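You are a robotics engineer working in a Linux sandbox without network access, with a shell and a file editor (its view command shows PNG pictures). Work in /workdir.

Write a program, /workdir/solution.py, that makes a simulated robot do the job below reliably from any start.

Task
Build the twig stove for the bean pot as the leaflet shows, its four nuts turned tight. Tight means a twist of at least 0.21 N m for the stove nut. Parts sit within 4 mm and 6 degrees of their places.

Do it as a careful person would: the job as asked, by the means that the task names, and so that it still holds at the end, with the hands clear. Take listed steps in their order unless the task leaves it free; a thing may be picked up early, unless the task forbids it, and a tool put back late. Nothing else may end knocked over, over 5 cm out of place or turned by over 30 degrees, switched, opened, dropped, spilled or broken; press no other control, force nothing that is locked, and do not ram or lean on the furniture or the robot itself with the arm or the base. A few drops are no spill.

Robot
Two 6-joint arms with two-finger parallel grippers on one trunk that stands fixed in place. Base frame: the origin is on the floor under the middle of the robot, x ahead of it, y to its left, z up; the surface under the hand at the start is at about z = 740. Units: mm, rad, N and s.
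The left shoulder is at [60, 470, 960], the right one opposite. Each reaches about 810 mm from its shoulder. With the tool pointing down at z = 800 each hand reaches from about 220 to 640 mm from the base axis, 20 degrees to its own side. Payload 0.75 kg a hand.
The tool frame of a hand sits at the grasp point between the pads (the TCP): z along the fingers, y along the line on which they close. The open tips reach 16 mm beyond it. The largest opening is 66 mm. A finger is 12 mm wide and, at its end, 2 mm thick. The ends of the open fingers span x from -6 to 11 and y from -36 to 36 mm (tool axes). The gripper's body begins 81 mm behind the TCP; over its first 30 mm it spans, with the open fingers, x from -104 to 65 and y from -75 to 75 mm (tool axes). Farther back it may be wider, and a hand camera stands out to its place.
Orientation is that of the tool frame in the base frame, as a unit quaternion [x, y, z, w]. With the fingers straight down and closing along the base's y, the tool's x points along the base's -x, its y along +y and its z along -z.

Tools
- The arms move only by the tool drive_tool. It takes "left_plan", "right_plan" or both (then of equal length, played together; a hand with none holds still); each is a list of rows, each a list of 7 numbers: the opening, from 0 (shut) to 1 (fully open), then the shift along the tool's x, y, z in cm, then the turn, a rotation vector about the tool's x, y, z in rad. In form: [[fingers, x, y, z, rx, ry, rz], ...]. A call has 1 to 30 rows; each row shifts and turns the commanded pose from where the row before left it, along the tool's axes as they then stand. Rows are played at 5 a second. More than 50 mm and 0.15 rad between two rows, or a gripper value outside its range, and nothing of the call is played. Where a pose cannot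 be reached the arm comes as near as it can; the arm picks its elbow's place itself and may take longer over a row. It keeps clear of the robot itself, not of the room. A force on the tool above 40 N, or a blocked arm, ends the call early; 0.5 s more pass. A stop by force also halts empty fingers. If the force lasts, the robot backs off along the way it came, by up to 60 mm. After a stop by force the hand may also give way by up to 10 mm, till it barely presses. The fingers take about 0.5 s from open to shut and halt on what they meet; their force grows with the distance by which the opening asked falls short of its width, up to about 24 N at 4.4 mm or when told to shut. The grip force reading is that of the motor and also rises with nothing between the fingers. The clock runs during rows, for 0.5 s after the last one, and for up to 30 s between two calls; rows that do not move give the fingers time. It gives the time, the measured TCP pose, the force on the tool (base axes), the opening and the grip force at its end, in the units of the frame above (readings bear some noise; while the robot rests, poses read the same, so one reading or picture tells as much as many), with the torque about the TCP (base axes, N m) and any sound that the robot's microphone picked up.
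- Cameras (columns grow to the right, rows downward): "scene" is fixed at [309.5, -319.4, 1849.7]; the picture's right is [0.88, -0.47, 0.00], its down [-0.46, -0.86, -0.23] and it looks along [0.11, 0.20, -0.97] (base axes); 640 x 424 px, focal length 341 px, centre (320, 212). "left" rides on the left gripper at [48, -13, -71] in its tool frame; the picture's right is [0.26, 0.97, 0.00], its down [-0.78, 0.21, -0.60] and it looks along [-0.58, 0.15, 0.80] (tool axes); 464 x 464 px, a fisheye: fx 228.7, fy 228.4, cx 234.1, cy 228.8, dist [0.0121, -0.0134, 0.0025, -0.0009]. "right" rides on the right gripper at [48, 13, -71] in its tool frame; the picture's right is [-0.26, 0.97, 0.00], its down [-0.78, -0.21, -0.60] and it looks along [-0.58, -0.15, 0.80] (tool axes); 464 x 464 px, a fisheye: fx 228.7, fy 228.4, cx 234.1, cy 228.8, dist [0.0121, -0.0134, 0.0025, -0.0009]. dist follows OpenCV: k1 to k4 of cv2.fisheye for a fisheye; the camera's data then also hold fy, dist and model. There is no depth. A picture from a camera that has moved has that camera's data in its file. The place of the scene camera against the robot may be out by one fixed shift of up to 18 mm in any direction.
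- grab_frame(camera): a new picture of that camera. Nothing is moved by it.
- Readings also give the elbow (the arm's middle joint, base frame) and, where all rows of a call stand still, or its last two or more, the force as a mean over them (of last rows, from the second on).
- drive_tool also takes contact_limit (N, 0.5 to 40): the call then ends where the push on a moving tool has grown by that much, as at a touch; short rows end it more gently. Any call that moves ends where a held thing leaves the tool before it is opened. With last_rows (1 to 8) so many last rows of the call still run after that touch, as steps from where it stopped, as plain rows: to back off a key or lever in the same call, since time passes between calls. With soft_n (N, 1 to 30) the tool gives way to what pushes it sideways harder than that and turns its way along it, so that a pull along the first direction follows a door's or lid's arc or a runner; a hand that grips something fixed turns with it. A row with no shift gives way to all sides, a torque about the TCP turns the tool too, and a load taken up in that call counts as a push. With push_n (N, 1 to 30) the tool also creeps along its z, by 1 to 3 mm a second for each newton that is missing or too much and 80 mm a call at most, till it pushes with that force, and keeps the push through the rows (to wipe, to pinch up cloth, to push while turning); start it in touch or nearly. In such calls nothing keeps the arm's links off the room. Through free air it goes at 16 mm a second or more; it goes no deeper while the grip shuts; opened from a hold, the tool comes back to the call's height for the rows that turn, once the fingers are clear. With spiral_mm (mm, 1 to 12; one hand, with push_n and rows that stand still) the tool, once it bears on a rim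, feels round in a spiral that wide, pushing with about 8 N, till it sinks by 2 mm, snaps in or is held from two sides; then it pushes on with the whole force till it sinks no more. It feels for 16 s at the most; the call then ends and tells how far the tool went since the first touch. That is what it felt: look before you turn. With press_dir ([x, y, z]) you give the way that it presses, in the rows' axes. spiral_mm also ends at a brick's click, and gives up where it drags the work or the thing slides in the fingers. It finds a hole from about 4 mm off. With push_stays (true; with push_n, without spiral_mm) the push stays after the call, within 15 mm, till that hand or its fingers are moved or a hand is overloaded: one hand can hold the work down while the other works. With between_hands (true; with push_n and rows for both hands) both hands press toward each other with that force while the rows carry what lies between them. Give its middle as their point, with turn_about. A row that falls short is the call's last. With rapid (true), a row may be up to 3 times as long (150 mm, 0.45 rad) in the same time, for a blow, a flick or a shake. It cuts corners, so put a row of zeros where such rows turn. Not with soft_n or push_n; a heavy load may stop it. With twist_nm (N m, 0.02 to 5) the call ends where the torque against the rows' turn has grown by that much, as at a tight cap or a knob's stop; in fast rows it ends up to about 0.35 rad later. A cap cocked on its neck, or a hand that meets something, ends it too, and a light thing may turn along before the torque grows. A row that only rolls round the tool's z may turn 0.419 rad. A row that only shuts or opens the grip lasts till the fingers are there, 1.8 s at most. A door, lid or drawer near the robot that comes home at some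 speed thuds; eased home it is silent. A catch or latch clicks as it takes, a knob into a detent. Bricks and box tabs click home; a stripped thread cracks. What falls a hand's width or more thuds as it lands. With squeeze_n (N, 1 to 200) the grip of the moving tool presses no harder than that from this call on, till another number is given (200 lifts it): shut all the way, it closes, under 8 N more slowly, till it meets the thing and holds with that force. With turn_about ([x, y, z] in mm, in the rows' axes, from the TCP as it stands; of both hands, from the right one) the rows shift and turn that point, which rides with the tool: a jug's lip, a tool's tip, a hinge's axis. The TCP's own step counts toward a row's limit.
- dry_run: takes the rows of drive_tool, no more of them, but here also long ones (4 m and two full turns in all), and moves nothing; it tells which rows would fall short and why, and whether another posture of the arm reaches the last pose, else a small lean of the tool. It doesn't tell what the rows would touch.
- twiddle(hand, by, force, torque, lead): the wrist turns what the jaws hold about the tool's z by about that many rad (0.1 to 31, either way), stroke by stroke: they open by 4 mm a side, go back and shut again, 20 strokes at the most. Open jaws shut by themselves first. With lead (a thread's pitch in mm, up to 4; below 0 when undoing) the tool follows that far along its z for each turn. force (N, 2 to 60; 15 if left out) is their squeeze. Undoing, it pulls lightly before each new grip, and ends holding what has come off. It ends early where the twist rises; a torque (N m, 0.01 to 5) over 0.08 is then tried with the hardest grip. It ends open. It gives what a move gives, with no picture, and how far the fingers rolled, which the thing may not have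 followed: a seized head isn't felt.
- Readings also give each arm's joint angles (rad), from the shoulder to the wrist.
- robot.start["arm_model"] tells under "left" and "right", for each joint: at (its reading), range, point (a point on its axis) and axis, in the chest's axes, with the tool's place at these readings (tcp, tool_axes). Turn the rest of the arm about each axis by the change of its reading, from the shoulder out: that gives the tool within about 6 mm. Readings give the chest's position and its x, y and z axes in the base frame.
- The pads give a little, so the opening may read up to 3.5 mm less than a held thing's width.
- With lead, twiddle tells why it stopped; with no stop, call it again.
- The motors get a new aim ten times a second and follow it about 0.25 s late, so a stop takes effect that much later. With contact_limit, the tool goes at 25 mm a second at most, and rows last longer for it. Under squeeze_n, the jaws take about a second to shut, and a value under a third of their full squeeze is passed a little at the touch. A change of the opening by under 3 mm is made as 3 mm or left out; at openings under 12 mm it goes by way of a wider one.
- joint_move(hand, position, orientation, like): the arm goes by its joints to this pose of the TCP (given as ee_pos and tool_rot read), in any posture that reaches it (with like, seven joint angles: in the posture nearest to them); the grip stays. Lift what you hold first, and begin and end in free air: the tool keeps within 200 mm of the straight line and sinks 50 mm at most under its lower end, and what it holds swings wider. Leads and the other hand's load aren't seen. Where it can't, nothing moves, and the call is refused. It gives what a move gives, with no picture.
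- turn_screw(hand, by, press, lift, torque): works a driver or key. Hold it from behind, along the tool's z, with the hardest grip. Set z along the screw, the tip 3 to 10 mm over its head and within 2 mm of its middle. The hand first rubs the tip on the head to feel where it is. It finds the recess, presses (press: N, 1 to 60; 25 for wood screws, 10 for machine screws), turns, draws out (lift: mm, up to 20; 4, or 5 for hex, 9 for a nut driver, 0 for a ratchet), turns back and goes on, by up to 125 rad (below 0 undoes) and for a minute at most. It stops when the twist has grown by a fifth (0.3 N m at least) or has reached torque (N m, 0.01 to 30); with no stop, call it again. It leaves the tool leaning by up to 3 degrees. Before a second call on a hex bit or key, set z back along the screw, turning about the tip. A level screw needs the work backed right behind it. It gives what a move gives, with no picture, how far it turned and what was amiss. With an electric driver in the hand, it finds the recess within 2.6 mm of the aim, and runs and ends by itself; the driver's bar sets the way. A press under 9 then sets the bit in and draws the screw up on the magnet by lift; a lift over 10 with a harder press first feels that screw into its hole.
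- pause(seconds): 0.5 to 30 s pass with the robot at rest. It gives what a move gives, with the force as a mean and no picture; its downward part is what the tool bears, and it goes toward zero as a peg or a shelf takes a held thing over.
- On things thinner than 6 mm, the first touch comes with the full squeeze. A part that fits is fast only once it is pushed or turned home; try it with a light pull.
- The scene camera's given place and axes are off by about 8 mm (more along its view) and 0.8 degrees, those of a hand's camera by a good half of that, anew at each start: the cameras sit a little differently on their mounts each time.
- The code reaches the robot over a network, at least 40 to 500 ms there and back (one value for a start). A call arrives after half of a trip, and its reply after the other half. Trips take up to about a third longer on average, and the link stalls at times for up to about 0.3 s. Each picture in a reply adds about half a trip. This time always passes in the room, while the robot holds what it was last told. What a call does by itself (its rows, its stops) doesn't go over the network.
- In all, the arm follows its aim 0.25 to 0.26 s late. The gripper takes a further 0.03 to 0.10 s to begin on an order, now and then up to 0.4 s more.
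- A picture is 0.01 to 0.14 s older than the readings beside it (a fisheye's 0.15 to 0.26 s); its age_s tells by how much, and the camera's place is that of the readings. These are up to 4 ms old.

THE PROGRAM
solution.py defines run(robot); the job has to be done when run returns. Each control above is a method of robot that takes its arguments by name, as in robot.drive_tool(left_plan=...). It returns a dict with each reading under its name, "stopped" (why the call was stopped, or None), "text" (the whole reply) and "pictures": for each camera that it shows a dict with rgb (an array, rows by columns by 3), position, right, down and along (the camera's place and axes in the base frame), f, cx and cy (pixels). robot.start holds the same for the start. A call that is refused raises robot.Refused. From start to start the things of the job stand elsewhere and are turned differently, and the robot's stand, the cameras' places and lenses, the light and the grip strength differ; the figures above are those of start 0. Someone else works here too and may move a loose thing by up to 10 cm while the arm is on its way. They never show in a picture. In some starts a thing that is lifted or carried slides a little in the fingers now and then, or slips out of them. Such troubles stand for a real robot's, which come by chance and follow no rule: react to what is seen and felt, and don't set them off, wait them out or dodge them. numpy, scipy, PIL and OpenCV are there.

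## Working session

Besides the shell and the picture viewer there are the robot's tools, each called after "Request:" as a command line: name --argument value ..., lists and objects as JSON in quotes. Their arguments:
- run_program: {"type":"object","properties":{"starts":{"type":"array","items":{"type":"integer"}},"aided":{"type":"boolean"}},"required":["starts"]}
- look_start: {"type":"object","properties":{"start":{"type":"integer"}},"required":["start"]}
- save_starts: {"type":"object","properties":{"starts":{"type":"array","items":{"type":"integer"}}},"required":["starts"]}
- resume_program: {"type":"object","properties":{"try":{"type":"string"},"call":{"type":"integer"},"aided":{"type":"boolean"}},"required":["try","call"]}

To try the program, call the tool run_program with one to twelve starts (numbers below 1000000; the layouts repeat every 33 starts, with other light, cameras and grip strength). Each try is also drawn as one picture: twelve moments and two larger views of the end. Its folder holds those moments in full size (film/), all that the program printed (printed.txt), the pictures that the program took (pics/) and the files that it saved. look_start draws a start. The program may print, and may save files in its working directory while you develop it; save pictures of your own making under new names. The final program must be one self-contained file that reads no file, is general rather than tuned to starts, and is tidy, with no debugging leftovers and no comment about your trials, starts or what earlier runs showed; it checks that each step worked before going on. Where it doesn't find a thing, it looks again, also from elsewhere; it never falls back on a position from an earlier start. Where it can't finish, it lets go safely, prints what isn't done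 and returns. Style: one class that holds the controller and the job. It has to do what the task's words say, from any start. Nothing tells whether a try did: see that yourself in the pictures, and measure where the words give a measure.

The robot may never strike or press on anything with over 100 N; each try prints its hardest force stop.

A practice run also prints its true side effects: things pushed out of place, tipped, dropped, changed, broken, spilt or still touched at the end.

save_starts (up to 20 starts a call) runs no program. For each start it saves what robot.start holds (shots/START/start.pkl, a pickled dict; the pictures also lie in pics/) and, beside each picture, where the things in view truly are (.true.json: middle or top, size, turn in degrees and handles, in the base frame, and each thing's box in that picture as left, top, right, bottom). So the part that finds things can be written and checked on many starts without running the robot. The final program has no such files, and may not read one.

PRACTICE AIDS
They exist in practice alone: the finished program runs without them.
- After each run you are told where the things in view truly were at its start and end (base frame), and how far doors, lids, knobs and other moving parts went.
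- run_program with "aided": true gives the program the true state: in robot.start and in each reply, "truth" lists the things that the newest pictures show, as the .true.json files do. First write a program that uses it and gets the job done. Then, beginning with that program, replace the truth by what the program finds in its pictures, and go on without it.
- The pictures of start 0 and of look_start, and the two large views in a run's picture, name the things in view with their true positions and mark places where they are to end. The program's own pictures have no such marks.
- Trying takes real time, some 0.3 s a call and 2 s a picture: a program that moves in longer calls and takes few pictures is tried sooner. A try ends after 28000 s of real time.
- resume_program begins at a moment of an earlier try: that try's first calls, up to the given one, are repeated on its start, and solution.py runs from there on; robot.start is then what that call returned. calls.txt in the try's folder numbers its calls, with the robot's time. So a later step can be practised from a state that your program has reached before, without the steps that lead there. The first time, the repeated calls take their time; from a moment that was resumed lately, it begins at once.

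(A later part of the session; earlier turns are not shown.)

```bash
sed -n 560,1075p /workdir/solution.py
```

```text
    @property
    def eye(self):
        return self.frame[:3, 3]

    def patch(self, corners):
        """A map of what a convex piece with these corners, in the camera's frame, hides."""
        depth = unit(corners.mean(0))
        flat = corners / (corners @ depth)[:, None]
        rim = flat[cv2.convexHull(np.float32(np.cross(flat, depth)[:, :2]), returnPoints=False)[:, 0]]
        rim = np.linspace(rim, np.roll(rim, -1, 0), 6, endpoint=False, axis=1).reshape(-1, 3)
        border = [np.round(self.pixels(rim)).astype(np.int32)]
        hidden = cv2.fillPoly(np.zeros(self.clear.shape, np.uint8), border, 1)
        return cv2.polylines(hidden, border, True, 1, 5) > 0

    def pixels(self, points):
        """Where points of the camera's frame show."""
        aside = np.sqrt(points[..., 0] ** 2 + points[..., 1] ** 2 + 1e-12)
        angle = np.arctan2(aside, points[..., 2])
        scale = angle * np.polyval(self.bend, np.minimum(angle, 1.4) ** 2) / aside
        return points[..., :2] * scale[..., None] * self.focal + self.centre

    def cells(self, pixels):
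        rows, columns = self.clear.shape
        return (np.clip(pixels[..., 1] + 0.5, 0, rows - 1).astype(int),
                np.clip(pixels[..., 0] + 0.5, 0, columns - 1).astype(int))

    def shows(self, points, things=()):
        """Which points of the base frame are in view."""
        shown = self.clear[self.cells(self.pixels(carry(inverse(self.frame), points)))]
        shown[shown] = ~screened(points[shown], self.eye, things)
        return shown

    def _worth(self, strength):
        return strength ** 2 / (strength ** 2 + self.CONTRAST ** 2)

    @cached_property
    def edge_nearness(self):
        """For each direction, a map that is high on edges that face that way and fades off them."""
        across = cv2.Sobel(self.shade, -1, 1, 0, scale=1 / 8)
        down = cv2.Sobel(self.shade, -1, 0, 1, scale=1 / 8)
        mean = np.full((1, 3), 1 / 3)
        xx, yy, xy = (cv2.transform(a * b, mean) for a, b in ((across, across), (down, down), (across, down)))
        strength, facing = np.sqrt(xx + yy), np.arctan2(2 * xy, xx - yy) / 2
        rows, columns = np.indices(strength.shape, np.float32)
        dx, dy = np.cos(facing), np.sin(facing)
        beside = np.maximum(cv2.remap(strength, columns + dx, rows + dy, cv2.INTER_LINEAR),
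                            cv2.remap(strength, columns - dx, rows - dy, cv2.INTER_LINEAR))
        crest = (strength >= beside) & self.clear
        worth, facing = self._worth(strength[crest]), facing[crest]
        kernels = [cv2.getStructuringElement(kind, (3, 3)) for kind in (cv2.MORPH_CROSS, cv2.MORPH_RECT)]
        maps = np.zeros((self.DIRECTIONS, *strength.shape), np.float32)
        for index, layer in enumerate(maps):
            layer[crest] = worth * np.cos(facing - index * np.pi / self.DIRECTIONS) ** 8
            for kernel in kernels * 3:
                np.maximum(layer, 0.72 * cv2.dilate(layer, kernel), out=layer)
        maps[:, ~self.clear] = 0.2
        return maps

    def explained(self, things, width):
        """For each direction, a map of the strips along those edges of the things that face that way."""
        maps = np.zeros((self.DIRECTIONS, *self.clear.shape), np.uint8)
        for thing in things:
            maps[Trace(self, thing.shape, thing.pose, [other for other in things if other is not thing], 3000).cells] = 1
        maps |= np.roll(maps, 1, 0) | np.roll(maps, -1, 0)
        return np.array([cv2.dilate(layer, np.ones((width, width))) for layer in maps], bool)

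    def enclosure(self, known):
        """A map that is high inside small closed outlines, other than those of the known things."""
        narrow, long = [], []
        for index, layer in enumerate(np.maximum(self.edge_nearness - 0.3, 0) / 0.7 * ~self.explained(known, 7)):
            way, sides = rotation(Z * index * np.pi / self.DIRECTIONS)[:2, 0], []
            for reach in (15, -15, 26, -26):
                ends = np.round(26 + np.outer([2 * np.sign(reach), reach], way)).astype(int).tolist()
                sides.append(cv2.dilate(layer, cv2.line(np.zeros((53, 53), np.uint8), *ends, 1)).clip(0))
            narrow.append(np.sqrt(sides[0] * sides[1]))
            long.append((sides[2] + sides[3]) / 2)
        return np.sqrt(cv2.GaussianBlur(np.max(narrow * np.roll(long, self.DIRECTIONS // 2, 0), 0), (0, 0), 1.5))

    def painted(self, kind, known):
        """A map: 1 on this kind's paint, but for that of the known parts; -1 off it, where nothing known may hide it."""
        like, tall = np.zeros((2, *self.clear.shape), bool)
        for thing in known:
            corners = carry(inverse(self.frame) @ thing.pose, list(itertools.product(*thing.shape.bounds.T)))
            if (thing.kind or thing.shape is BASE) and (corners @ corners.mean(0)).min() > 0:
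                tall |= self.patch(corners)
                like |= self.patch(corners) & (thing.kind is kind)
        tints = np.array(PAINTS[kind])
        return np.where((self.shade @ tints.T).min(2) > 1, 1.0 - like, tall - 1.0) * self.clear

    @cached_property
    def brass(self):
        """A map that is high where the picture is yellower than wood."""
        yellow = self.shade[..., 1] - self.shade[..., 2]
        return np.clip((yellow - np.percentile(yellow[self.clear], 85)) / 0.08 - 0.3, 0, 1)

    def pallor(self, frame):
        """From 0 to 1, how much a twig bar at this pose would lack the colour of brass."""
        cells = self.cells(self.pixels(carry(inverse(self.frame) @ frame, BAR_CORE)))
        return max(1 - 2 * self.brass[cells].mean(), 0)

    def gleam(self, frame):
        """From 0 to 1, how much bluer a pot rest at this pose would show than the wood on either side of it."""
        core = carry(frame, np.outer(range(16, 40, 3), Z))
        lines = core + np.array([-15, 15, 0])[:, None, None] * unit(np.cross(frame[:3, 2], self.eye - core[4]))
        left, right, middle = self.shade[self.cells(self.pixels(carry(inverse(self.frame), lines)))] @ (-1, 0, 1)
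        return np.clip(np.median(middle - np.maximum(left, right)) / 0.12, 0, 1)

    def vents(self, frame, things):
        """A list with one number: how plainly a sheet at this pose has its vents. Empty if they would not show."""
        row = np.outer(VENT_PITCH / 2 * np.arange(-7, 8), X) + VENT_HEIGHT * Z
        shown, sight = self.shows(carry(frame, row[1::2]), things), self.eye - carry(frame, row[7])
        if shown.sum() < 3 or abs(unit(sight) @ frame[:3, 1]) < norm(sight) / 900:
            return []
        rows = (grid(-3, 3, -4, 4, 1) @ np.array([X, Z, Y]))[:, None] + row
        shades = self.shade[self.cells(self.pixels(carry(inverse(self.frame) @ frame, rows)))]
        left, vent, right = shades[:, :-1:2], shades[:, 1::2], shades[:, 2::2]
        return [np.median((norm(vent - (left + right) / 2) - norm(left - right))[:, shown], 1).max()]

    def edges_across(self, pixels, normals, reach):
        """Offsets and worth of the edges that cross each normal within so many pixels."""
        offsets = np.arange(-reach - 1, reach + 1.1, 0.5)
        line = pixels[:, None] + offsets[:, None] * normals[:, None]
        aside = (normals[:, ::-1] * [1.2, -1.2])[:, None]
        left, middle, right = (cv2.remap(self.shade, (line + side * aside).astype(np.float32), None, cv2.INTER_CUBIC)
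                               for side in (-1, 0, 1))
        profile = (left + middle + right) / 3
        strength = norm(profile[:, 2:] - profile[:, :-2]) / 3 ** 0.5
        skew = norm(right - left)[:, 2:-2] / 3 ** 0.5 / 2.4
        before, peak, after = strength[:, :-2], strength[:, 1:-1], strength[:, 2:]
        crest = (peak > before) & (peak >= after) & (skew < 0.7 * peak) & self.clear[self.cells(line[:, 2:-2])]
        worth = self._worth(peak) * crest * (peak / (strength.max(1, keepdims=True) + 1e-9)) ** 0.3
        places = offsets[2:-2] + crest * 0.25 * (after - before) / np.maximum(2 * peak - before - after, 1e-9)
        best = np.argsort(-worth, axis=1)[:, :3]
        return np.take_along_axis(places, best, 1), np.take_along_axis(worth, best, 1)


class Trace:
    """Evenly spread points of as much of a shape's outline as a picture can show."""

    def __init__(self, picture, shape, frame, others, most):
        self.picture, self.back = picture, inverse(picture.frame)
        eye, seen = carry(inverse(frame), picture.eye), self.back @ frame
        points, runs = shape.outline(eye)
        pixels = picture.pixels(carry(seen, points))
        strokes = picture.pixels(carry(seen, points + runs)) - pixels
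        lengths = norm(strokes) * picture.clear[picture.cells(pixels)]
        spacing = max(2.0, lengths.sum() / most)
        chosen = np.diff(np.floor(np.cumsum(np.minimum(lengths, spacing)) / spacing), prepend=0) > 0
        chosen[chosen] = ~shape.hides(points[chosen], eye)
        chosen[chosen] = ~screened(carry(frame, points[chosen]), picture.eye, others)
        self.points, self.runs = points[chosen], runs[chosen]
        self.length = np.maximum(lengths[chosen], spacing).sum()
        facing = np.arctan2(-strokes[chosen, 0], strokes[chosen, 1]) / np.pi
        self.facing = np.round(facing * picture.DIRECTIONS).astype(int) % picture.DIRECTIONS
        self.cells = (self.facing, *picture.cells(pixels[chosen]))

    def __len__(self):
        return len(self.points)

    def nearness(self, frames):
        """For each of some poses near the trace's own, how near its points lie to edges, summed up."""
        pixels = self.picture.pixels(carry_all(np.float32(self.back @ frames), np.float32(self.points)))
        return self.picture.edge_nearness[(self.facing, *self.picture.cells(pixels))].sum(1)

    def project(self, frame):
        """Pixels and normals of the points, and how the pixels move with the pose."""
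        frame = self.back @ frame
        seen = carry(frame, self.points)
        pixels = self.picture.pixels(seen)
        slope = np.stack([self.picture.pixels(seen + 0.01 * axis) - pixels for axis in frame[:3, :3].T], -1) * 100
        along = unit(np.einsum("nij,nj->ni", slope, self.runs))
        return pixels, along[:, ::-1] * [1, -1], np.concatenate([slope, np.cross(self.points[:, None], slope)], 2)

    def edges(self, frame, reach):
        """How the points move across the outline with the pose, and the edges that lie that way.

        At a short reach, an edge counts only for the line of the outline that it is nearest to.
        """
        pixels, normals, motion = self.project(frame)
        motion = np.einsum("ni,nij->nj", normals, motion)
        places, worth = self.picture.edges_across(pixels, normals, reach)
        if reach <= 3:
            pixels, normals = np.float32(pixels), np.float32(normals)
            tangents = normals[:, ::-1] * np.float32([1, -1])
            across, along = (ways @ pixels.T - (ways * pixels).sum(1, keepdims=True) for ways in (normals, tangents))
            across *= (np.abs(along) < 0.6 * self.length / len(self)) & (np.abs(normals @ normals.T) > 0.9)
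            worth *= places < 0.6 * np.where(across > 0.8, across, np.inf).min(1, keepdims=True)
            worth *= places > 0.6 * np.where(across < -0.8, across, -np.inf).max(1, keepdims=True)
        return motion, places, worth


class Match:
    """A shape's pose as fitted to pictures.

    `share` is how much of its visible outline lies on their edges, `length` that outline's length
    in pixels, `information` what the pictures alone tell of the pose, and `surprise` how far the
    pose is from the one expected, in squared deviations. `demerit` is for a wrong colour. The edges
    of a lying pot rest are faint, as it mirrors the ground, so its gleam adds to its share.
    """

    def __init__(self, frame, share=0.0, length=0.0, information=np.zeros((6, 6)), surprise=0.0):
        self.pose, self.share, self.length = frame, share, length
        self.information, self.surprise, self.demerit = information, surprise, 0.0

    @property
    def merit(self):
        return self.share - self.demerit - 0.002 * self.surprise * (1 + self.surprise / 8)


class Fit:
    """Fits a shape to the edges of some pictures, near a guess of its pose with a given covariance."""

    def __init__(self, pictures, shape, guess, spread, others=()):
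        self.pictures, self.shape, self.others = pictures, shape, others
        self.guess, self.spread, self.firmness = guess, spread, np.linalg.inv(spread)

    def _traces(self, frame, most):
        most = max(100, most / max(1, len(self.pictures)))
        traces = (Trace(picture, self.shape, frame, self.others, most) for picture in self.pictures)
        return [trace for trace in traces if len(trace) >= 10]

    def _search(self, traces, count):
        """Promising poses, by annealed random search."""
        random, total = np.random.default_rng(0), sum(map(len, traces))
        root = np.linalg.cholesky(self.spread)
        scaled = np.vstack([trace.project(self.guess)[2] for trace in traces]).reshape(-1, 6) @ root
        sizes, ways = np.linalg.eigh(scaled.T @ scaled / total)
        sizes, root = np.sqrt(np.maximum(sizes, 1e-9)), root @ ways

        def frames(draws):
            changes = draws @ root.T
            return self.guess @ poses(changes[:, :3], Rotation.from_rotvec(changes[:, 3:]).as_matrix())

        def scores(draws):
            tried = frames(draws)
            return sum(trace.nearness(tried) for trace in traces) / total - 0.002 * (draws ** 2).sum(1)

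        draws = random.normal(size=(int(np.clip(12 * np.prod(1 + sizes / 2), 200, 2500)), 6))
        draws[0] = 0
        values = scores(draws)
        for keep, tries, stride in ((24, 16, 3.0), (14, 20, 2.0), (8, 24, 1.2), (count, 30, 0.7)):
            leaders = []
            for index in np.argsort(-values)[:200]:
                if len(leaders) < keep and (norm((draws[leaders] - draws[index]) * sizes) > 2.5).all():
                    leaders.append(index)
            steps = random.normal(size=(len(leaders), tries, 6)) * np.minimum(0.6 * stride / sizes, 0.6)
            steps[:, 0] = 0
            trials = draws[leaders, None] + steps
            values = scores(trials.reshape(-1, 6)).reshape(-1, tries)
            draws, values = trials[np.arange(len(leaders)), values.argmax(1)], values.max(1)
        return list(frames(draws[values > 0.8 * values.max() - 0.01]))

    def _settle(self, traces, frame, widths):
        """Draws the outline onto the nearest edges, heeding ever nearer ones."""
        edges = [trace.edges(frame, round(2 * widths[0] + 1)) for trace in traces]
        motion, places, worth = (np.vstack(column) for column in zip(*edges))
        before, change = to_change(inverse(self.guess) @ frame), np.zeros(6)
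        trust = min(1.0, 150 / len(places)) / 0.6 ** 2
        for width in widths:
            misses = places - (motion @ change)[:, None]
            likely = worth * np.exp(-0.5 * (misses / width) ** 2)
            weights = likely / (likely.sum(1, keepdims=True) + 0.15) * trust
            information = motion.T @ (weights.sum(1)[:, None] * motion)
            pull = motion.T @ (weights * misses).sum(1) - self.firmness @ (before + change)
            change = change + np.linalg.solve(information + self.firmness, pull)
        share = (worth * np.exp(-0.5 * ((places - (motion @ change)[:, None]) / 0.9) ** 2)).max(1).mean()
        length, total = sum(trace.length for trace in traces), before + change
        match = Match(frame @ from_change(change), share, length, information, total @ self.firmness @ total)
        if self.shape is REST and abs(match.pose[2, 2]) < 0.5:
            match.share += 0.12 * np.median([trace.picture.gleam(match.pose) for trace in traces])
        if self.shape is BAR:
            match.demerit = 0.4 * min(trace.picture.pallor(match.pose) for trace in traces)
        return match

    def best(self, rivals=4):
        """The best match, after so many rival poses have been followed up."""
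        few, traces = self._traces(self.guess, 220), self._traces(self.guess, 450)
        if not few or not traces:
            return Match(self.guess)
        starts = self._search(few, rivals) + [self.guess]
        best = max((self._settle(traces, start, (2, 2, 1.5, 1.5, 1, 1, 1)) for start in starts), key=merit)
        traces = self._traces(best.pose, 900)
        if not traces:
            return Match(self.guess)
        for widths in ((1.5, 1.5, 1.2, 1, 1), (1, 0.8, 0.7, 0.7), (0.7, 0.7, 0.7)):
            best = self._settle(traces, best.pose, widths)
        return best


def merit(match):
    return match.merit


def support(match):
    """How much more of the pictures' edges the match explains than chance would."""
    return (match.share - 0.33) * match.length


def scan(pictures, shape, stances, places, others=(), most=60):
    """Tries each stance of the shape at all of some neighbouring places; gives scores and poses, best first."""
    found = []
    for stance in stances:
        frames = poses(places + stance[:3, 3], stance[:3, :3])
        traces = [Trace(picture, shape, pose(places.mean(0)) @ stance, others, most) for picture in pictures]
        scores = sum(trace.nearness(frames) for trace in traces) / (sum(map(len, traces)) + 10)
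        found.append((scores.max(), frames[scores.argmax()]))
    return sorted(found, key=lambda pair: -pair[0])


def nearest_views(pictures, point, things, count=4):
    showing = [picture for picture in pictures if picture.shows(point[None], things)[0]]
    return sorted(showing, key=lambda picture: norm(picture.eye - point))[:count]


def resting(pictures, kind, match, others):
    """The match of a part; or that of the part set flat, if that is about as good."""
    guess = kind.flat(match.pose)
    spread = doubt(2, (1, 1, 4), inverse(guess) @ pose(carry(guess, kind.shape.middle)))
    flat = Fit(pictures, kind.shape, guess, spread, others).best(2)
    return Match(flat.pose, max(flat.share, match.share), flat.length) if flat.share > match.share - 0.04 else match


def right_way_up(pictures, kind, frame, others):
    """Of a part's poses with much the same outline as this one, the likeliest.

    A nut is told by its hub. A slab is taken to be as upright as may be, unless its vents tell otherwise.
    """
    if kind is NUTS:
        same, flipped = (Fit(pictures, NUT, each, doubt(2, 4, pose(NUT.middle)), others).best()
                         for each in (frame, frame @ pose(18.8 * Z, DOWN)))
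        return flipped.pose if support(flipped) > 1.15 * support(same) + 10 else frame

    def score(each):
        seen = [value for picture in pictures if kind in SHEETS for value in picture.vents(each, others)]
        return max(seen, default=0.1) + 0.1 * each[2, 2] + 0.03 * (each is frame)

    turns = quarters(kind.shape)[2:3] if kind in SHEETS else quarters(kind.shape)[1:] if kind is BRICKS else []
    return max([frame] + [frame @ turn for turn in turns], key=score)


class Search:
    """Looks for loose parts on and around the board, in pictures from several sides."""

    AREA, STEP = (-260, 260, -540, 540), 4
    DECKS = {BOARD: 0, BASE: 20, TOP: 3}

    def __init__(self, pictures, board, known):
        self.pictures, self.board, self.known = pictures, board, list(known)
        self.spots = carry(board.pose, grid(*self.AREA, self.STEP))
        self.layout = (self.AREA[1] - self.AREA[0]) // self.STEP + 1, -1
        self.views = np.zeros(len(self.spots))
        self.wanted, self.leads = [], []

    def ground(self, points):
        """The height of what a thing would lie on at each of these points."""
        heights = np.full(len(points), TABLE)
        for thing in self.known:
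            if thing.shape in self.DECKS:
                local, (low, high) = carry(inverse(thing.pose), points)[:, :2], thing.shape.bounds[:, :2]
                over = ((local > low) & (local < high)).all(1)
                heights = np.maximum(heights, over * (thing.pose[2, 3] + self.DECKS[thing.shape]))
        return heights

    def peaks(self, values, places, size, count, least):
        values = cv2.GaussianBlur(values.reshape(self.layout), (0, 0), size / self.STEP).ravel()
        found = []
        while len(found) < count and values.max() > least:
            found.append(places[values.argmax()])
            values[norm(places - found[-1]) < 18 + 2 * size] = 0
        return found

    def hints(self, size, count):
        """The likeliest places of unknown things of this size."""
        self.spots[:, 2] = self.ground(self.spots)
        points = np.vstack([self.spots + height * Z for height in (10, 20, 30)])
        votes, views = np.zeros(len(points)), np.zeros(len(points))
        for picture in self.pictures:
            weights = np.clip((450 - norm(points - picture.eye)) / 130, 0, 1)
            shown = (weights > 0) & (points[:, 0] > 185)
            shown[shown] = picture.shows(points[shown], self.known)
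            cells = picture.cells(picture.pixels(carry(inverse(picture.frame), points[shown])))
            votes[shown] += weights[shown] * picture.enclosure(self.outlined(self.known))[cells]
            views[shown] += weights[shown]
        self.views = views.reshape(3, -1).mean(0)
        votes = (votes / (views + 0.4)).reshape(3, -1) ** 2
        return self.peaks(votes.max(0), self.spots + np.outer(10 + 10 * votes.argmax(0), Z), size, count, 0.02)

    def blind_spots(self, margin, count):
        """The places that the pictures show least, of those within the margin around the board."""
        around = BOARD.distance(carry(inverse(self.board.pose), self.spots)) < margin
        unseen = np.clip(2 - self.views, 0, 2) ** 2 * around * (self.spots[:, 0] > 195)
        return self.peaks(unseen, self.spots + 15 * Z, 35, count, 0.1)

    def identify(self, kind, place):
        """The best match of such a part about this place, in any of its stances."""
        pictures = nearest_views(self.pictures, place, self.known)
        if not pictures:
            return Match(pose(place))
        reach = 0.55 * kind.shape.radius
        offsets = grid(-reach, reach, -reach, reach, 3 if kind.small else 4)
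        ground = self.ground(place + 1.5 * offsets)
        heights = np.unique(np.linspace(ground.min(), ground.max() + 12 * (kind is BRICKS), 3))
        places = np.vstack([offsets + (*place[:2], height) for height in heights])
        guesses = scan(pictures[:3], kind.shape, kind.stances, places, self.near(place), 50 if kind.small else 150)
        spread = doubt(2, 7, pose(kind.shape.middle))
        match = max((Fit(pictures, kind.shape, guess, spread, self.near(place)).best(2)
                     for score, guess in guesses[:3] if score >= 0.85 * guesses[0][0]), key=merit)
        return resting(pictures, kind, match, self.near(place)) if match.share > 0.4 else match

    def by_paint(self, kind):
        """The best match of a sheet, begun from the poses that cover most of the paint that is unaccounted for."""
        maps = {picture: picture.painted(kind, self.known) for picture in self.pictures}

        def paint(picture, points):
            return maps[picture][picture.cells(picture.pixels(carry(inverse(picture.frame), points)))]

        points = np.array([self.spots * [1, 1, 0] + (BOARD_TOP + height) * Z for height in (0, 20, 40, 60)])
        votes = sum(paint(picture, points) * (norm(points - picture.eye) < 450) for picture in self.pictures)
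        face, matches = grid(-62, 62, 4, 95, 13) @ np.array([X, Z, Y]), [Match(pose())]
        for place in self.peaks(np.maximum(votes, 0).max(0), points[1], 22, 2, 0.1):
            pictures = sorted(self.pictures, key=lambda picture: norm(picture.eye - place))[:4]
            places = np.vstack([grid(-60, 60, -60, 60, 10) + (*place[:2], self.ground(place[None])[0] + height)
                                for height in (0, 15)])
            guesses = []
            for stance in kind.stances:
                scores = sum(paint(picture, places[:, None] + carry(stance, face)).sum(1)
                             * np.abs(unit(places + 30 * Z - picture.eye) @ stance[:3, 1]) for picture in pictures)
                guesses.append((scores.max(), pose(places[scores.argmax()]) @ stance))
            matches += [Fit(pictures, kind.shape, guess, doubt(5, 5, pose(kind.shape.middle)), self.known).best()
                        for _, guess in sorted(guesses, key=lambda pair: -pair[0])[:12]]
        return max(matches, key=support)

    def near(self, place):
        return [thing for thing in self.known if gap_at(place, [thing]) < 90]

    def outlined(self, things):
        return [thing for thing in things if thing.kind or thing.shape in self.DECKS]

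    def borrowed(self, kind, match):
        """How much of the matched outline runs along edges of known things."""
        middle = carry(match.pose, kind.shape.middle)
        near = self.outlined(self.near(middle))
        return np.concatenate([[0]] + [picture.explained(near, 5)[Trace(picture, kind.shape, match.pose, near, 200).cells]
                                       for picture in nearest_views(self.pictures, middle, near)]).mean()

    def plausible(self, kind, match):
        """Whether enough of the matched part shows, in two pictures from near by, and it lies where nothing else does."""
        middle, rim = carry(match.pose, kind.shape.middle), carry(match.pose, kind.shape.balls[:, :3])
        views = [picture for picture in self.pictures
                 if norm(picture.eye - middle) < 400 and picture.shows(rim, self.near(middle)).mean() > 0.2]
        solids = [thing for thing in self.known if thing.shape is not STAND]
        return (match.length > 100 and len(views) > 1 and middle[2] > self.ground(middle[None])[0]
                and not any(other.kind and norm(other.middle - middle) < 20 for other in self.known)
                and gap_at(middle, self.known) > 2 and clearance(match.pose[None], kind.shape.balls, solids)[0] > -6
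                and not (kind.small and match.share - 0.4 * self.borrowed(kind, match) < 0.39))

    def accept(self, kind, match, least):
        """Takes a plausible match for a wanted part if its share is good enough."""
        fits = kind in self.wanted and match.share > least and self.plausible(kind, match)
        if fits:
            sunk = TABLE - carry(match.pose, kind.shape.balls[:, :3])[:, 2].min()
            pictures = nearest_views(self.pictures, match.pose[:3, 3], self.known) if kind.small else self.pictures
            frame = right_way_up(pictures, kind, match.pose, self.known)
            self.known.append(Thing(kind.shape, raised(frame, max(0, sunk)), kind))
            self.wanted.remove(kind)
        return fits

    def find(self, kinds, least):
        """As many parts of this list of kinds as the pictures show; `least` is the share that will do at a pinch."""
        self.wanted, before = list(kinds), len(self.known)
        large = [kind for kind in STEPS[::-1] if kind in kinds and not kind.small]
        racked, weak = [Thing(kind.shape, self.board.pose @ rack, kind) for kind in large for rack in kind.racks], []
        if kinds in ([WALLS], [FRONTS]) and self.pictures:
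            weak.append((kinds[0], self.by_paint(kinds[0])))
            self.accept(*weak[-1], 0.48)
        for guess in racked:
            others = [thing for thing in self.known[:before] + racked if norm(thing.middle - guess.middle) > 15]
            pictures = nearest_views(self.pictures, carry(guess.pose, (guess.shape.bounds[1] + 2) * Z), others)
            weak.append((guess.kind, Fit(pictures, guess.shape, guess.pose, doubt((3, 3, 1), 2), others).best()))
            self.accept(*weak[-1], 0.55 if guess.kind in (PANS, GRATES) else 0.42)
        for group in [[kind] for kind in large] + [[kind for kind in STEPS if kind.small]]:
            if set(group) & set(self.wanted):
                for place in self.hints(*((4, 10 + len(self.wanted)) if group[0].small else (22, 7))):
                    matches = [(kind, self.identify(kind, place)) for kind in group if kind in self.wanted]
                    if matches:
                        weak.append(max(matches, key=lambda pair: pair[1].merit))
                        self.accept(*weak[-1], 0.66)
                for kind, match in sorted(weak, key=lambda pair: -pair[1].merit):
                    if kind in group and not self.accept(kind, match, least if kind.small else min(least, 0.48)) and kind in self.wanted:
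                        self.leads.append(carry(match.pose, kind.shape.middle))
        self.leads = [lead for lead in self.leads if gap_at(lead, self.known) > 3]
        return self.known[before:]


# -------------------------------------------------------------------------------------- arms

class Hand:
    """The gripper at a given opening, in the tool frame."""

    EDGES = [((8.52, 0.97, 19.14), (19.09, 24.47, -34.31), 40), ((-0.9, 0.02, 17.08), (-24.04, 6.25, -48.32), 40),
             ((9.31, 0.04, 16.88), (-0.9, 0.02, 17.08), 8), ((9.31, 0.04, 16.88), (19.18, 6.14, -37.4), 20),
             ((2.65, 1.92, -0.66), (-15.69, 6.91, -52.02), 25), ((2.65, 1.92, -0.66), (10.57, 5.89, -40.8), 20)]
    SCREWS = [(12.45, 8.07, -61.2), (0.57, 7.9, -61.22), (-11.19, 7.68, -61.25)]
    TIP = np.array([(9.3, 0, 17), (9.3, 2, 17), (-1, 0, 17), (-1, 2, 17)])
    KNEE = np.array([(19.5, 6, -38), (19.5, 25.5, -37), (-21, 5.5, -38), (-21, 25.5, -37)])
    ROOT = np.array([(x, y, z) for x in (-26, 19.5) for y in (6.5, 26.5) for z in (-50, -80)])
    BULGE = np.array([(18 + 11 * np.cos(angle), y, -48.5 + 11 * np.sin(angle))
                      for angle in np.linspace(-2, 2, 11) for y in (6.3, 26.5)])

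    def __init__(self, opening):
        self.opening = opening

    def both(self, points):
        return [(points + Y * self.opening / 2) * [1, side, 1] for side in SIDES]

    def outline(self, eye):
```

```bash
sed -n 1075,1600p /workdir/solution.py
```

```text
    def outline(self, eye):
        """The edges of the fingers that show to the hand's own camera."""
        points, runs = [], []
        for start, end, count in self.EDGES:
            points.append(start + np.linspace(0.04, 0.9, count)[:, None] * np.subtract(end, start))
            runs.append(np.tile(np.subtract(end, start) / count, (count, 1)))
        outward = np.array([rotation(Y * index * np.pi / 4)[0] for index in range(8)])
        for screw in self.SCREWS:
            points.append(screw + 0.9 * outward)
            runs.append(np.cross(Y, outward))
        runs = np.vstack(runs)
        return np.vstack(self.both(np.vstack(points))), np.vstack([runs * [1, side, 1] for side in SIDES])

    def hides(self, points, eye):
        return np.zeros(len(points), bool)

    def pieces(self):
        """Corners of convex pieces that cover the fingers."""
        pieces = (np.vstack([self.TIP, self.KNEE]), np.vstack([self.KNEE, self.ROOT]), self.BULGE)
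        return [finger for piece in pieces for finger in self.both(piece)]

    def fingers(self):
        """The fingers as a stack of boxes."""
        layers = [self.TIP + share * (self.KNEE - self.TIP) for share in (0, 0.1, 0.2, 0.35, 0.5, 0.75, 1)]
        pieces = [np.vstack(pair) for pair in zip(layers, layers[1:] + [np.vstack([self.ROOT, self.BULGE])])]
        return Shape([np.c_[finger.min(0), finger.max(0)] for piece in pieces for finger in self.both(piece)])

    def balls(self, camera_side):
        """Balls (x, y, z, radius) that cover the fingers, the gripper's body, the camera and the wrist."""
        balls = []
        for share in (0, 0.07, 0.15, 0.25, 0.38, 0.54, 0.74, 1):
            corners = self.TIP + share * (self.KNEE - self.TIP)
            radius = (corners[1, 1] - corners[0, 1]) / 2
            row = np.linspace(corners[:2].mean(0) - 0.7 * radius * X, corners[2:].mean(0) + 0.7 * radius * X, 3)
            balls += [(*centre, radius) for centre in np.vstack(self.both(row - Z))]
        balls += [(*centre, 16) for centre in np.vstack(self.both(np.array([(-14, 16, -58), (16, 16, -54)])))]
        balls += [(x, y, -87, 15) for x in (-12, 10) for y in np.linspace(-64, 64, 9)]
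        balls += [(55, 15 * camera_side, -79, 15), (34, 12 * camera_side, -85, 10)]
        balls += [(x, y, z, 15) for x, z in ((-48, -122), (-76, -119), (-98, -109)) for y in (-12, 12)]
        balls += [(0, 0, -115, 30)] + [(0, 0, z, 45) for z in (-150, -180, -210)]
        return np.array(balls)


class Arm:
    """One arm: its geometry, what has been learnt of its errors, and its latest readings.

    The six joints are waist, shoulder, elbow, forearm roll, wrist pitch and wrist roll. To get them
    to their `target`, their `command` allows for sag and runs ahead by a `lead` against friction.
    `trim` shifts the tool's goals by as much as it still misses them.
    """

    UPPER, CRANK, FORE, HAND = 305.85, 0.19595, 300.0, 199.8
    LOW = np.array([-2.4, -0.21, 0.36, -2.9, 0.3, -2.95])
    HIGH = np.array([2.4, 1.19, 2.8, 2.9, 2.16, 2.95])
    MOUNT = pose((48.3, 12.9, -70.6), Rotation.from_matrix(
        [[-0.25668, -0.77553, -0.57677], [0.9665, -0.20576, -0.15345], [0.00033, -0.59684, 0.80236]]).as_matrix())
    LINK = Shape(rods=[(0, 0, 45, -40, 300)])
    ERROR_SPREAD = np.array([0.02, 0.03, 0.03, 0.04, 0.04, 0.08, 0.015, 0.015, 0.015, 0.015])

    def __init__(self, side):
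        self.side = side
        self.sign = 1 if side == "right" else -1
        self.signs = np.array([self.sign, 1, 1, self.sign, 1, self.sign])
        self.shoulder = np.array([60, -470 * self.sign, 960.0])
        self.mount = np.diag([1, self.sign, 1, 1]) @ self.MOUNT @ np.diag([self.sign, 1, 1, 1])
        self.errors = np.zeros(10)
        self.joints = self.target = self.lead = self.command = np.zeros(6)
        self.trim = self.force = np.zeros(3)
        self.twist = 0.0
        self.width = self.opening = 66.0
        self.load = self.grip = self.hold = None
        self.home, self.parked = pose((355, -455 * self.sign, 965), DOWN), True
        self.elbow_room = np.inf

    def links(self, joints):
        """The frames of the six joints and of the tool, by the drawings."""
        frame, frames = pose(self.shoulder), []
        reaches = (0, 0, self.UPPER, self.FORE, 0, 0)
        for axis, reach, angle in zip((Z, Y, Y, Z, Y, Z), reaches, joints + self.CRANK * np.array([0, 1, -1, 0, 0, 0])):
            frame = frame @ pose(Z * reach, rotation(axis * angle))
            frames.append(frame)
        return frames + [frame @ pose(Z * self.HAND)]

    def jacobian(self, joints, point=(0, 0, 0)):
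        """How a point of the tool shifts, and the tool turns, with each joint."""
        *frames, tool = self.links(joints)
        axes = np.array([frame[:3, column] for frame, column in zip(frames, (2, 1, 1, 2, 1, 2))])
        return np.hstack([np.cross(axes, carry(tool, point) - np.array(frames)[:, :3, 3]), axes]).T

    def burden(self, joints):
        """Roughly how hard the arm's weight turns each joint, in parts of the most that it can."""
        _, shoulder, elbow, roll, pitch, _ = joints.T
        level, steep = np.sin(shoulder + elbow), np.cos(shoulder + elbow)
        on_elbow = level + 0.3 * (steep * np.sin(pitch) * np.cos(roll) + level * np.cos(pitch))
        return np.array([0 * level, 0.8 * np.sin(shoulder + self.CRANK) + 0.5 * on_elbow, on_elbow,
                         -level * np.sin(pitch) * np.sin(roll),
                         level * np.cos(pitch) * np.cos(roll) + steep * np.sin(pitch), 0 * level]).T

    def bend(self, joints):
        """By how much the joints truly stand beyond their readings."""
        return self.errors[:6] + np.r_[0, self.errors[6:], 0] * self.burden(joints)

    def tool_at(self, joints):
        return self.links(joints + self.bend(joints))[-1]

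    @property
    def tool(self):
        return self.tool_at(self.joints)

    def tools_at(self, path):
        return np.array([self.tool_at(joints) for joints in path])

    def bulk(self):
        """The arm, its hand and its load as things that can be in the way."""
        _, upper, fore, *_, tool = self.links(self.joints + self.bend(self.joints))
        return [Thing(self.LINK, upper), Thing(self.LINK, fore), Thing(GRIPPER, tool),
                Thing(Hand(self.width).fingers(), tool)] + [self.load] * bool(self.load)

    def balls(self):
        """Balls in the tool's frame that cover the hand, the gap between its fingers, and what it holds."""
        widest = max(self.width, self.opening)
        balls = np.unique(np.vstack([Hand(widest / part).balls(self.sign) for part in (1, 3)]), axis=0)
        if self.load:
            balls = np.vstack([balls, self.load.shape.balls @ self.hold.T + np.r_[self.hold[:3, 3], 0]])
        return balls

    def solve(self, tools):
        """The joint readings for one or more true poses of the tool; the elbow is straight if they are too far."""
        wrist = self.wrist(tools)
        cosine = np.clip((norm(wrist) ** 2 - self.UPPER ** 2 - self.FORE ** 2) / (2 * self.UPPER * self.FORE), -1, 1)
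        waist, elbow = np.arctan2(wrist[..., 1], wrist[..., 0]), np.arccos(cosine)
        shoulder = (np.arctan2(norm(wrist[..., :2]), wrist[..., 2])
                    - np.arctan2(self.FORE * np.sin(elbow), self.UPPER + self.FORE * cosine))
        rest = Rotation.from_euler("zy", -np.stack([waist, shoulder + elbow], -1)).as_matrix() @ tools[..., :3, :3]
        true = np.stack([waist, shoulder - self.CRANK, elbow + self.CRANK, np.arctan2(rest[..., 1, 2], rest[..., 0, 2]),
                         np.arccos(np.clip(rest[..., 2, 2], -1, 1)), np.arctan2(rest[..., 2, 1], -rest[..., 2, 0])], -1)
        return true - self.bend(true - self.bend(true))

    def wrist(self, tools):
        return tools[..., :3, 3] - self.HAND * tools[..., :3, 2] - self.shoulder

    def leaned(self, tool):
        """This pose of the tool; at the end of the reach, leaned back about the load's foot or the fingertips."""
        pivot, axis = pose(carry(tool, self.hold[:3, 3] if self.load else PINCH)), unit(np.cross(self.wrist(tool), Z))
        tools = np.array([pivot @ turned(axis * angle * DEG) @ inverse(pivot) @ tool for angle in np.linspace(0, 5, 21)])
        _, shoulder, elbow, *_ = self.solve(tools[:-1]).T
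        return tools[np.sum((shoulder > 1.15) | (elbow < 0.52))]

    def rise(self, joints, height):
        """The joints' way straight up to this height; it bends inward rather than straighten the elbow."""
        tool = self.tool_at(joints)
        climb = height - tool[2, 3]
        if climb < 1:
            return [joints]
        tools = np.array([raised(tool, step) for step in np.linspace(0, climb, int(climb / 20) + 2)[1:]])
        wrists, reach = self.wrist(tools), max(592, norm(self.wrist(tool)))
        excess = norm(wrists[:, :2]) - np.sqrt(np.maximum(reach ** 2 - wrists[:, 2] ** 2, 0))
        tools[:, :2, 3] -= unit(wrists[:, :2]) * np.maximum(excess, 0)[:, None]
        return [joints, *np.clip(self.solve(tools), self.LOW + 0.04, self.HIGH - 0.04)]

    def leeway(self, joints):
        """How far the joints are from the nearest of their limits, or from taking the elbow to the wall."""
        outward = -self.sign * np.sin(joints[..., 0]) * (100 + self.UPPER * np.sin(joints[..., 1] + self.CRANK))
        limits = np.minimum((joints - self.LOW) * [1, 1, 0.45, 1, 1, 1], self.HIGH - joints).min(-1)
        return np.minimum(limits, (self.elbow_room - outward) / 150)

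    def sag(self, joints):
        """How far each joint's command has to stand off to bear the weight of the arm and its load."""
        loaded = 4e-6 * self.load.kind.weight * self.jacobian(joints)[2] if self.load else 0
        return loaded - np.array([0, 0.02, 0.007, 0.005, 0.005, 0]) * self.burden(joints)

    def slack(self, joints):
        """How far each joint's command has to run ahead to overcome its friction."""
        return (np.array([2.5, 5, 4, 3, 4, 1.5]) + np.array([0, 10, 4, 2, 2, 0]) * np.abs(self.burden(joints))) / 1000

    def read(self, reply):
        """Takes in the readings; the tool's position is read more finely than the joints."""
        joints = np.delete(reply[f"{self.side}_joint angles"], 2) * self.signs
        miss = reply[f"{self.side}_ee_pos"] - self.links(joints)[-1][:3, 3]
        joints = joints + np.linalg.pinv(self.jacobian(joints)[:3]) @ miss
        self.joints, self.width = joints, reply[f"{self.side}_width"]
        self.force = np.array(reply[f"{self.side}_ft_force"])
        self.twist = reply[f"{self.side}_torque"][2]
        if self.load:
            self.load.pose = self.tool @ self.hold

    def overload(self, joints, weight, point):
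        """By how much the arm and a weight at this point are a greater burden than the shoulder can lift."""
        return self.burden(joints)[..., 1] + weight * norm((point - self.shoulder)[:2]) / 7000 - 1.62

    def eased(self, joints):
        """These joint angles; but while the shoulder can't lift, other joints stand in for its short moves upward."""
        if not self.load or self.overload(self.joints, self.load.kind.weight, self.load.middle) < 0:
            return joints
        lack = np.clip(self.joints[1] - joints[1], 0, 0.04)
        motion = self.jacobian(joints, self.hold[:3, 3])[:3]
        waist, elbow, pitch = -lack * np.linalg.solve(motion[:, ::2], motion[:, 1])
        return joints + [waist, max(lack - 0.015, 0), elbow, 0, pitch, 0]

    def row(self, before, after):
        """The shift (cm) and the turn of the tool from one command to another."""
        return to_change(inverse(self.links(before)[-1]) @ self.links(after)[-1]) / [10, 10, 10, 1, 1, 1]

    def commands(self, path):
        """Moves the target along the path, and gives the commands that make the joints follow it."""
        result = []
        for joints in path:
            slack = self.slack(joints)
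            self.target, self.lead = joints, np.clip(self.lead + 4 * (joints - self.target), -slack, slack)
            result.append(np.clip(self.eased(joints) + self.sag(joints) + self.lead, self.LOW, self.HIGH))
        return result


class Calibration:
    """Finds the arms' errors and the poses of large things together, from pictures of those things."""

    def __init__(self, arms, things, spreads, common):
        """The things' poses are guessed, each with a covariance of its own and all with a common one."""
        self.arms, self.things, self.sightings = arms, things, []
        self.guesses = [thing.pose for thing in things]
        shared = np.vstack([adjoint(inverse(guess)) for guess in self.guesses])
        self.spread = block_diag(np.diag(np.tile(Arm.ERROR_SPREAD, 2) ** 2),
                                 block_diag(*spreads) + shared @ common @ shared.T)
        self.firmness = np.linalg.inv(self.spread)

    def expect(self, picture, thing):
        """How the thing's pose in the picture goes with the unknowns, and how much it scatters besides."""
        arm = picture.arm
        tool = arm.tool_at(picture.joints)
        picture.frame = tool @ arm.mount
        motion = arm.jacobian(picture.joints + arm.bend(picture.joints), carry(inverse(tool), thing.pose[:3, 3]))
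        motion = -np.kron(np.eye(2), thing.pose[:3, :3].T) @ motion
        slope = np.zeros((6, len(self.spread)))
        first, second = 10 * self.arms.index(arm), 20 + 6 * self.things.index(thing)
        slope[:, first:first + 10] = np.hstack([motion, (motion * arm.burden(picture.joints))[:, 1:5]])
        slope[:, second:second + 6] = np.eye(6)
        return slope, doubt(0.7, 0.17, inverse(thing.pose) @ picture.frame)

    def seek(self, picture, thing, others):
        slope, scatter = self.expect(picture, thing)
        spread = slope @ self.spread @ slope.T + 4 * scatter
        return Fit([picture], thing.shape, thing.pose, spread, [other for other in others if other is not thing]).best()

    def learn(self, picture, thing, match):
        """Takes in a match, if it is a clear one."""
        if match.share > 0.33 and match.length > 450:
            blur = 4 * np.linalg.inv(match.information + 1e-4 * np.eye(6))
            self.sightings.append((picture, thing, inverse(picture.frame) @ match.pose, blur))
            self.solve()
            self.solve()

    def solve(self):
        state = np.concatenate([arm.errors for arm in self.arms] + [
            to_change(inverse(guess) @ thing.pose) for thing, guess in zip(self.things, self.guesses)])
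        information, pull = self.firmness.copy(), -self.firmness @ state
        self.misses = []
        for picture, thing, seen, blur in self.sightings:
            slope, scatter = self.expect(picture, thing)
            miss, weight = to_change(inverse(thing.pose) @ picture.frame @ seen), np.linalg.inv(blur + scatter)
            self.misses.append(miss @ weight @ miss)
            if len(self.misses) < len(self.sightings):
                weight /= 1 + (self.misses[-1] / 25) ** 2
            information += slope.T @ weight @ slope
            pull += slope.T @ weight @ miss
        self.spread = np.linalg.inv(information)
        change = self.spread @ pull
        for arm, part in zip(self.arms, change[:20].reshape(2, 10)):
            arm.errors = arm.errors + part
        for thing, part in zip(self.things, change[20:].reshape(-1, 6)):
            thing.pose = thing.pose @ from_change(part)


# --------------------------------------------------------------------------------- the robot

VIEW_TURNS = np.array([rotation(lean * DEG * spin[:3, 0]) @ roll[:3, :3] @ DOWN
                       for lean, count in ((0, 1), (15, 8), (30, 8)) for spin in spins(count) for roll in spins(18)])
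SURVEY = {"left": [(20, 30), (-60, 0), (80, 150), (60, 380), (-100, 420), (-140, 260), (-140, 90)],
          "right": [(20, -30), (-70, 0), (150, -130), (165, -290), (110, -430), (-80, -440), (-20, -260),
                    (-150, -300), (-150, -100)]}
RELAY_EFFORT = 3.0
TIGHT = 0.21


class Setback(Exception):
    """A step did not work out and has to be tried afresh."""


class StoveBuilder:
    """The robot's controller and the job."""

    def __init__(self, robot):
        self.robot = robot
        self.left, self.right = self.arms = Arm("left"), Arm("right")
        self.fixtures = [Thing(TABLE_TOP, pose()), Thing(STAND, pose())]
        self.board = self.base = None
        self.parts = []
        self.step = self.in_work = self.seat = None
        self.setbacks = 0
        self.random = np.random.default_rng(0)
        self.read(robot.start)
        for arm in self.arms:
            self.find_mount(arm)

    def things(self, *but):
        """All that is known to stand about, but for these things and for what the hands hold."""
        left_out = [*but, self.left.load, self.right.load]
        return [thing for thing in self.fixtures + self.parts if thing not in left_out]

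    def other(self, arm):
        return self.left if arm is self.right else self.right

    # ---- moving

    def read(self, reply):
        for arm in self.arms:
            arm.read(reply)
        return reply

    def swing(self, arm, joints):
        """Moves by the joints, after which the arm's command is known exactly."""
        arm.command, = arm.commands([joints])
        tool = arm.links(arm.command)[-1]
        self.read(self.robot.joint_move(
            hand=arm.side, position=tool[:3, 3].tolist(), orientation=Rotation.from_matrix(tool[:3, :3]).as_quat().tolist(),
            like=np.insert(arm.command * arm.signs, 2, 0).tolist()))

    def play(self, arm, path, rest=0, **options):
        """Takes the joints along a path, one point of it a row, and adds `rest` rows that stand still.

        Tells whether the move was ended by a twist that the options set as its limit.
        """
        whole = [arm.command]
        for command in arm.commands(list(path) + [path[-1]] * rest):
            size = norm(arm.row(whole[-1], command).reshape(2, 3) / [[4.8], [0.145]]).max()
            whole += list(np.linspace(whole[-1], command, 2 + int(size / (3 if "rapid" in options else 1)))[1:])
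        for first in range(0, len(whole) - 1, 30):
            commands = whole[first:first + 31]
            rows = [[float(arm.opening / 66), *arm.row(*pair).tolist()] for pair in zip(commands, commands[1:])]
            reply = self.robot.drive_tool(**{f"{arm.side}_plan": rows}, **options)
            arm.command = commands[-1]
            self.read(reply)
            if reply["stopped"] or "out of reach" in reply["text"] and len(rows) > 1:
                arm.target, arm.command = arm.joints, arm.joints + arm.sag(arm.joints) + arm.lead
                if "torque grew" in reply["text"]:
                    return True
                raise Setback(reply["stopped"] or "a pose was out of reach")
        return False

    @staticmethod
    def pace(arm, corners, stride):
        """Joint readings along a path with these corners, up to `stride` mm apart, with gentle ends."""
        fine = np.vstack([np.linspace(a, b, 8, endpoint=False) for a, b in zip(corners, corners[1:])] + [corners[-1]])
        tools = np.array([arm.links(joints)[-1] for joints in fine])
        shifts = norm(np.diff(tools[:, :3, 3], axis=0))
        turns = norm(np.diff(tools[:, :3, :3], axis=0).reshape(-1, 9)) / 2 ** 0.5
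        lengths = np.r_[0, np.cumsum(np.max([shifts, 350 * turns, 200 * np.abs(np.diff(fine, axis=0)).max(1)], 0) + 1e-9)]
        count = int(np.ceil(lengths[-1] / stride))
        steps = np.r_[0.3, 0.7, np.ones(count - 1), 0.7, 0.3] if count > 1 else np.ones(1)
        marks = np.cumsum(steps) / steps.sum() * lengths[-1]
        return np.array([np.interp(marks, lengths, column) for column in fine.T]).T

    def slide(self, arm, goal, stride=12, rest=0, **options):
        """Moves the tool along a straight line."""
        corners = arm.solve(between(arm.tool_at(arm.target), arm.leaned(pose(arm.trim) @ goal), np.linspace(0, 1, 6)))
        if (arm.leeway(corners[1:]) < -0.08).any():
            raise Setback("a straight move would leave the arm's reach")
        self.play(arm, self.pace(arm, corners, stride), rest, **options)

    def settle(self, arm, goal, point, within, stride=6, tries=4):
        """Slides to the goal, and trims the way till the given point of the tool is within so much of its place."""
        for count in range(tries):
            self.slide(arm, goal, stride)
            miss = carry(goal, point) - carry(arm.tool, point)
            if miss[2] < -4 and arm.force[2] > 18:
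                raise Setback("the hand has met something")
            if norm(miss / within) < 1:
                break
            arm.trim = np.clip(arm.trim + 0.6 * miss, -9, 9)

    def set_fingers(self, arm, opening):
        arm.opening = opening
        self.play(arm, [arm.target])

    def route(self, arm, goal, things):
        """The legs up, across and down of the lowest clear way to these joint readings; it may bend toward the robot."""
        balls = arm.balls()
        lowest = min(arm.tool[2, 3], arm.tool_at(goal)[2, 3])
        ways = itertools.product(np.arange(lowest, max(lowest + 1, 1100), 20), (0, 60, 130))
        ends = arm.tools_at([arm.rise(joints, 1000)[-1] for joints in (arm.target, goal)])
        room = min(14, clearance(ends, balls, things).min() - 2)
        for height, detour in sorted(ways, key=sum):
            up, down = arm.rise(arm.target, height), arm.rise(goal, height)[::-1]
            midway = (up[-1] + down[0]) / 2
            if detour:
                midway = np.clip(arm.solve(pose(-detour * X) @ arm.tool_at(midway)), arm.LOW + 0.04, arm.HIGH - 0.04)
            across = [up[-1], midway, down[0]]
            if clearance(arm.tools_at(self.pace(arm, across, 15)), balls, things).min() > room:
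                return up, across, down
        raise Setback("there is no clear way for the hand")

    def fly(self, arm, tool, opening=None, rest=1):
        """Takes the tool to a pose over the top of everything."""
        other = self.other(arm)
        arm.opening = arm.opening if opening is None else opening
        legs = self.route(arm, arm.solve(arm.leaned(tool)), self.things() + ([] if other.parked else other.bulk()))
        path = np.vstack([self.pace(arm, leg, stride) for leg, stride in zip(legs, (30, 42, 25)) if len(leg) > 1])
        arm.parked = False
        self.play(arm, path, rest)
        arm.trim = np.clip(0.5 * (arm.tool_at(arm.target) - arm.tool)[:3, 3], -5, 5)

    def travel(self, arm, tool, opening=None):
        """Takes the tool to a pose, after the other arm has made way."""
        self.park(self.other(arm))
        self.swing(arm, arm.target)
        self.fly(arm, tool, opening)

    def park(self, arm):
        if not arm.parked:
            self.fly(arm, arm.home, rest=0)
            arm.parked = True

    # ---- seeing

    def grab(self, camera):
        return Picture(self.robot.grab_frame(camera=camera)["pictures"][camera])

    def look(self, arm):
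        """A new picture from the arm's camera, with its fingers masked."""
        picture = self.grab(arm.side)
        picture.arm, picture.joints, picture.frame = arm, arm.joints, arm.tool @ arm.mount
        for piece in Hand(arm.width).pieces():
            picture.clear &= ~picture.patch(carry(inverse(arm.mount), piece))
        return picture

    def viewpoint(self, arm, target, distance, slant, screens, obstacles, shunned, floor, face=0 * X):
        """The cost and the tool's pose of the best view of the target, at about this distance and slant.

        The view is to be from another side than the shunned points, and along the normal of the face, if there is one.
        """
        turns = np.tile(VIEW_TURNS, (4, 1, 1))
        stretch = np.repeat([1, 1.25, 1.6, 2.2], len(VIEW_TURNS))
        sights = turns @ arm.mount[:3, :3] @ unit(Z - 0.38 * Y)
        eyes = target - distance * stretch[:, None] * sights
        tools = poses(eyes - turns @ arm.mount[:3, 3], turns)
        joints = arm.solve(tools)
        costs = (4 * stretch + 4 * np.abs(np.arccos(-sights[:, 2]) - slant) + 0.4 * norm(joints - arm.joints)
                 + 10 * screened(eyes, target, screens) + self.random.random(len(eyes)) - 12 * np.abs(sights @ face))
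        for point in shunned:
            costs += 4 * np.exp(-(norm(sights - unit(target - point)) / 0.5) ** 2)
        order = np.argsort(costs)
        order = order[(arm.leeway(joints[order]) > 0.1) & (tools[order, 2, 3] > floor)]
        for some in np.array_split(order, len(order) // 40 + 1):
            free = some[clearance(tools[some], arm.balls(), obstacles) > 24]
            if len(free):
                return costs[free[0]], tools[free[0]]
        return np.inf, None

    def find_mount(self, arm):
        """Learns where the camera sits from how it shows the open fingers."""
        picture = Picture(self.robot.start["pictures"][arm.side])
        picture.frame = pose()
        match = Fit([picture], Hand(arm.width), inverse(arm.mount), doubt(4.5, 0.3, arm.mount)).best(8)
        arm.mount = inverse(match.pose)

    def overview(self):
        """Finds the board and the base roughly with the scene camera; the arms move if they hide them."""
        for waist in (0.0, 0.5, 0.9, 0.25):
            for arm in self.arms[::-1]:
                self.swing(arm, arm.solve(arm.home) + waist * arm.sign * np.eye(6)[0])
            scene, robot = self.grab("scene"), self.fixtures + self.left.bulk() + self.right.bulk()
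            stances = [pose(Z * BOARD_TOP, rotation(Z * angle * DEG)) for angle in range(-10, 11, 2)]
            guesses = scan([scene], LAID_BOARD, stances, grid(280, 620, -300, 200, 6), most=300)[:3]
            board = max((Fit([scene], LAID_BOARD, guess, doubt(5, (0.3, 0.3, 1.5)), robot[1:]).best()
                         for _, guess in guesses), key=merit)
            guesses = scan([scene], BASE, spins(72), carry(board.pose, grid(-130, 200, -200, 200, 6)), most=200)[:6]
            base = max((Fit([scene], BASE, guess, doubt(4, (1, 1, 3)), robot[1:]).best(2)
                        for _, guess in guesses), key=merit)
            in_view = base.length * norm(scene.eye - base.pose[:3, 3]) / scene.focal[0]
            if min(board.share, base.share) > 0.5 and in_view > 1500:
                level = upright(board.pose, BOARD_TOP)
                self.board = Thing(BOARD, level)
                self.base = Thing(BASE, upright(level @ inverse(board.pose) @ base.pose, BOARD_TOP))
                return
        raise Setback("the board and the base were not found")

    def survey(self):
        """Pictures of all of the board and of the table around it."""
        pictures = []
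        for arm in self.arms:
            taken = []
            for x, y in SURVEY[arm.side]:
                target = carry(self.board.pose, (x, y, 15))
                _, tool = self.viewpoint(arm, target, 255, 15 * DEG, [], self.things(), [each.eye for each in taken], 940)
                if tool is not None:
                    self.travel(arm, tool, 66)
                    taken.append(self.look(arm))
            self.park(arm)
            pictures += taken
        return pictures

    def calibrate(self, pictures):
        """Learns the arms' errors, and the poses of the base and the board."""
        marks = [self.base, self.board, Thing(TOP, self.board.pose @ pose((60, 328, 10)))]
        spreads = [doubt(4, (1.5, 2, 1)), doubt(0.4, 0.1), doubt((3, 3, 0.4), (0.1, 0.1, 1))]
        calibration = Calibration(self.arms, marks, spreads, doubt((15, 15, 0), (0, 0, 1), self.board.pose))

        def seek(picture, mark):
            return picture, mark, calibration.seek(picture, mark, marks + [Thing(RACKED, self.board.pose)])

        for arm in self.arms:
            own = [picture for picture in pictures if picture.arm is arm]
            first = max((seek(picture, self.base) for picture in own[:3]), key=lambda sighting: sighting[2].merit)
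            calibration.learn(*first)
            for picture, mark in itertools.product(own, marks):
                if (picture, mark) != first[:2]:
                    calibration.learn(*seek(picture, mark))
        for picture in pictures:
            picture.frame = picture.arm.tool_at(picture.joints) @ picture.arm.mount

    def get_bearings(self):
        """Learns where the cameras, the arms and all things of the job are."""
        self.fixtures, self.parts = self.fixtures[:2], []
        self.overview()
        leaflet = Thing(LEAFLET, self.board.pose @ pose((-15, -15, 0)))
        aside = min(self.board.pose[1, 3], -18)
        self.right.elbow_room = 20 - aside
```

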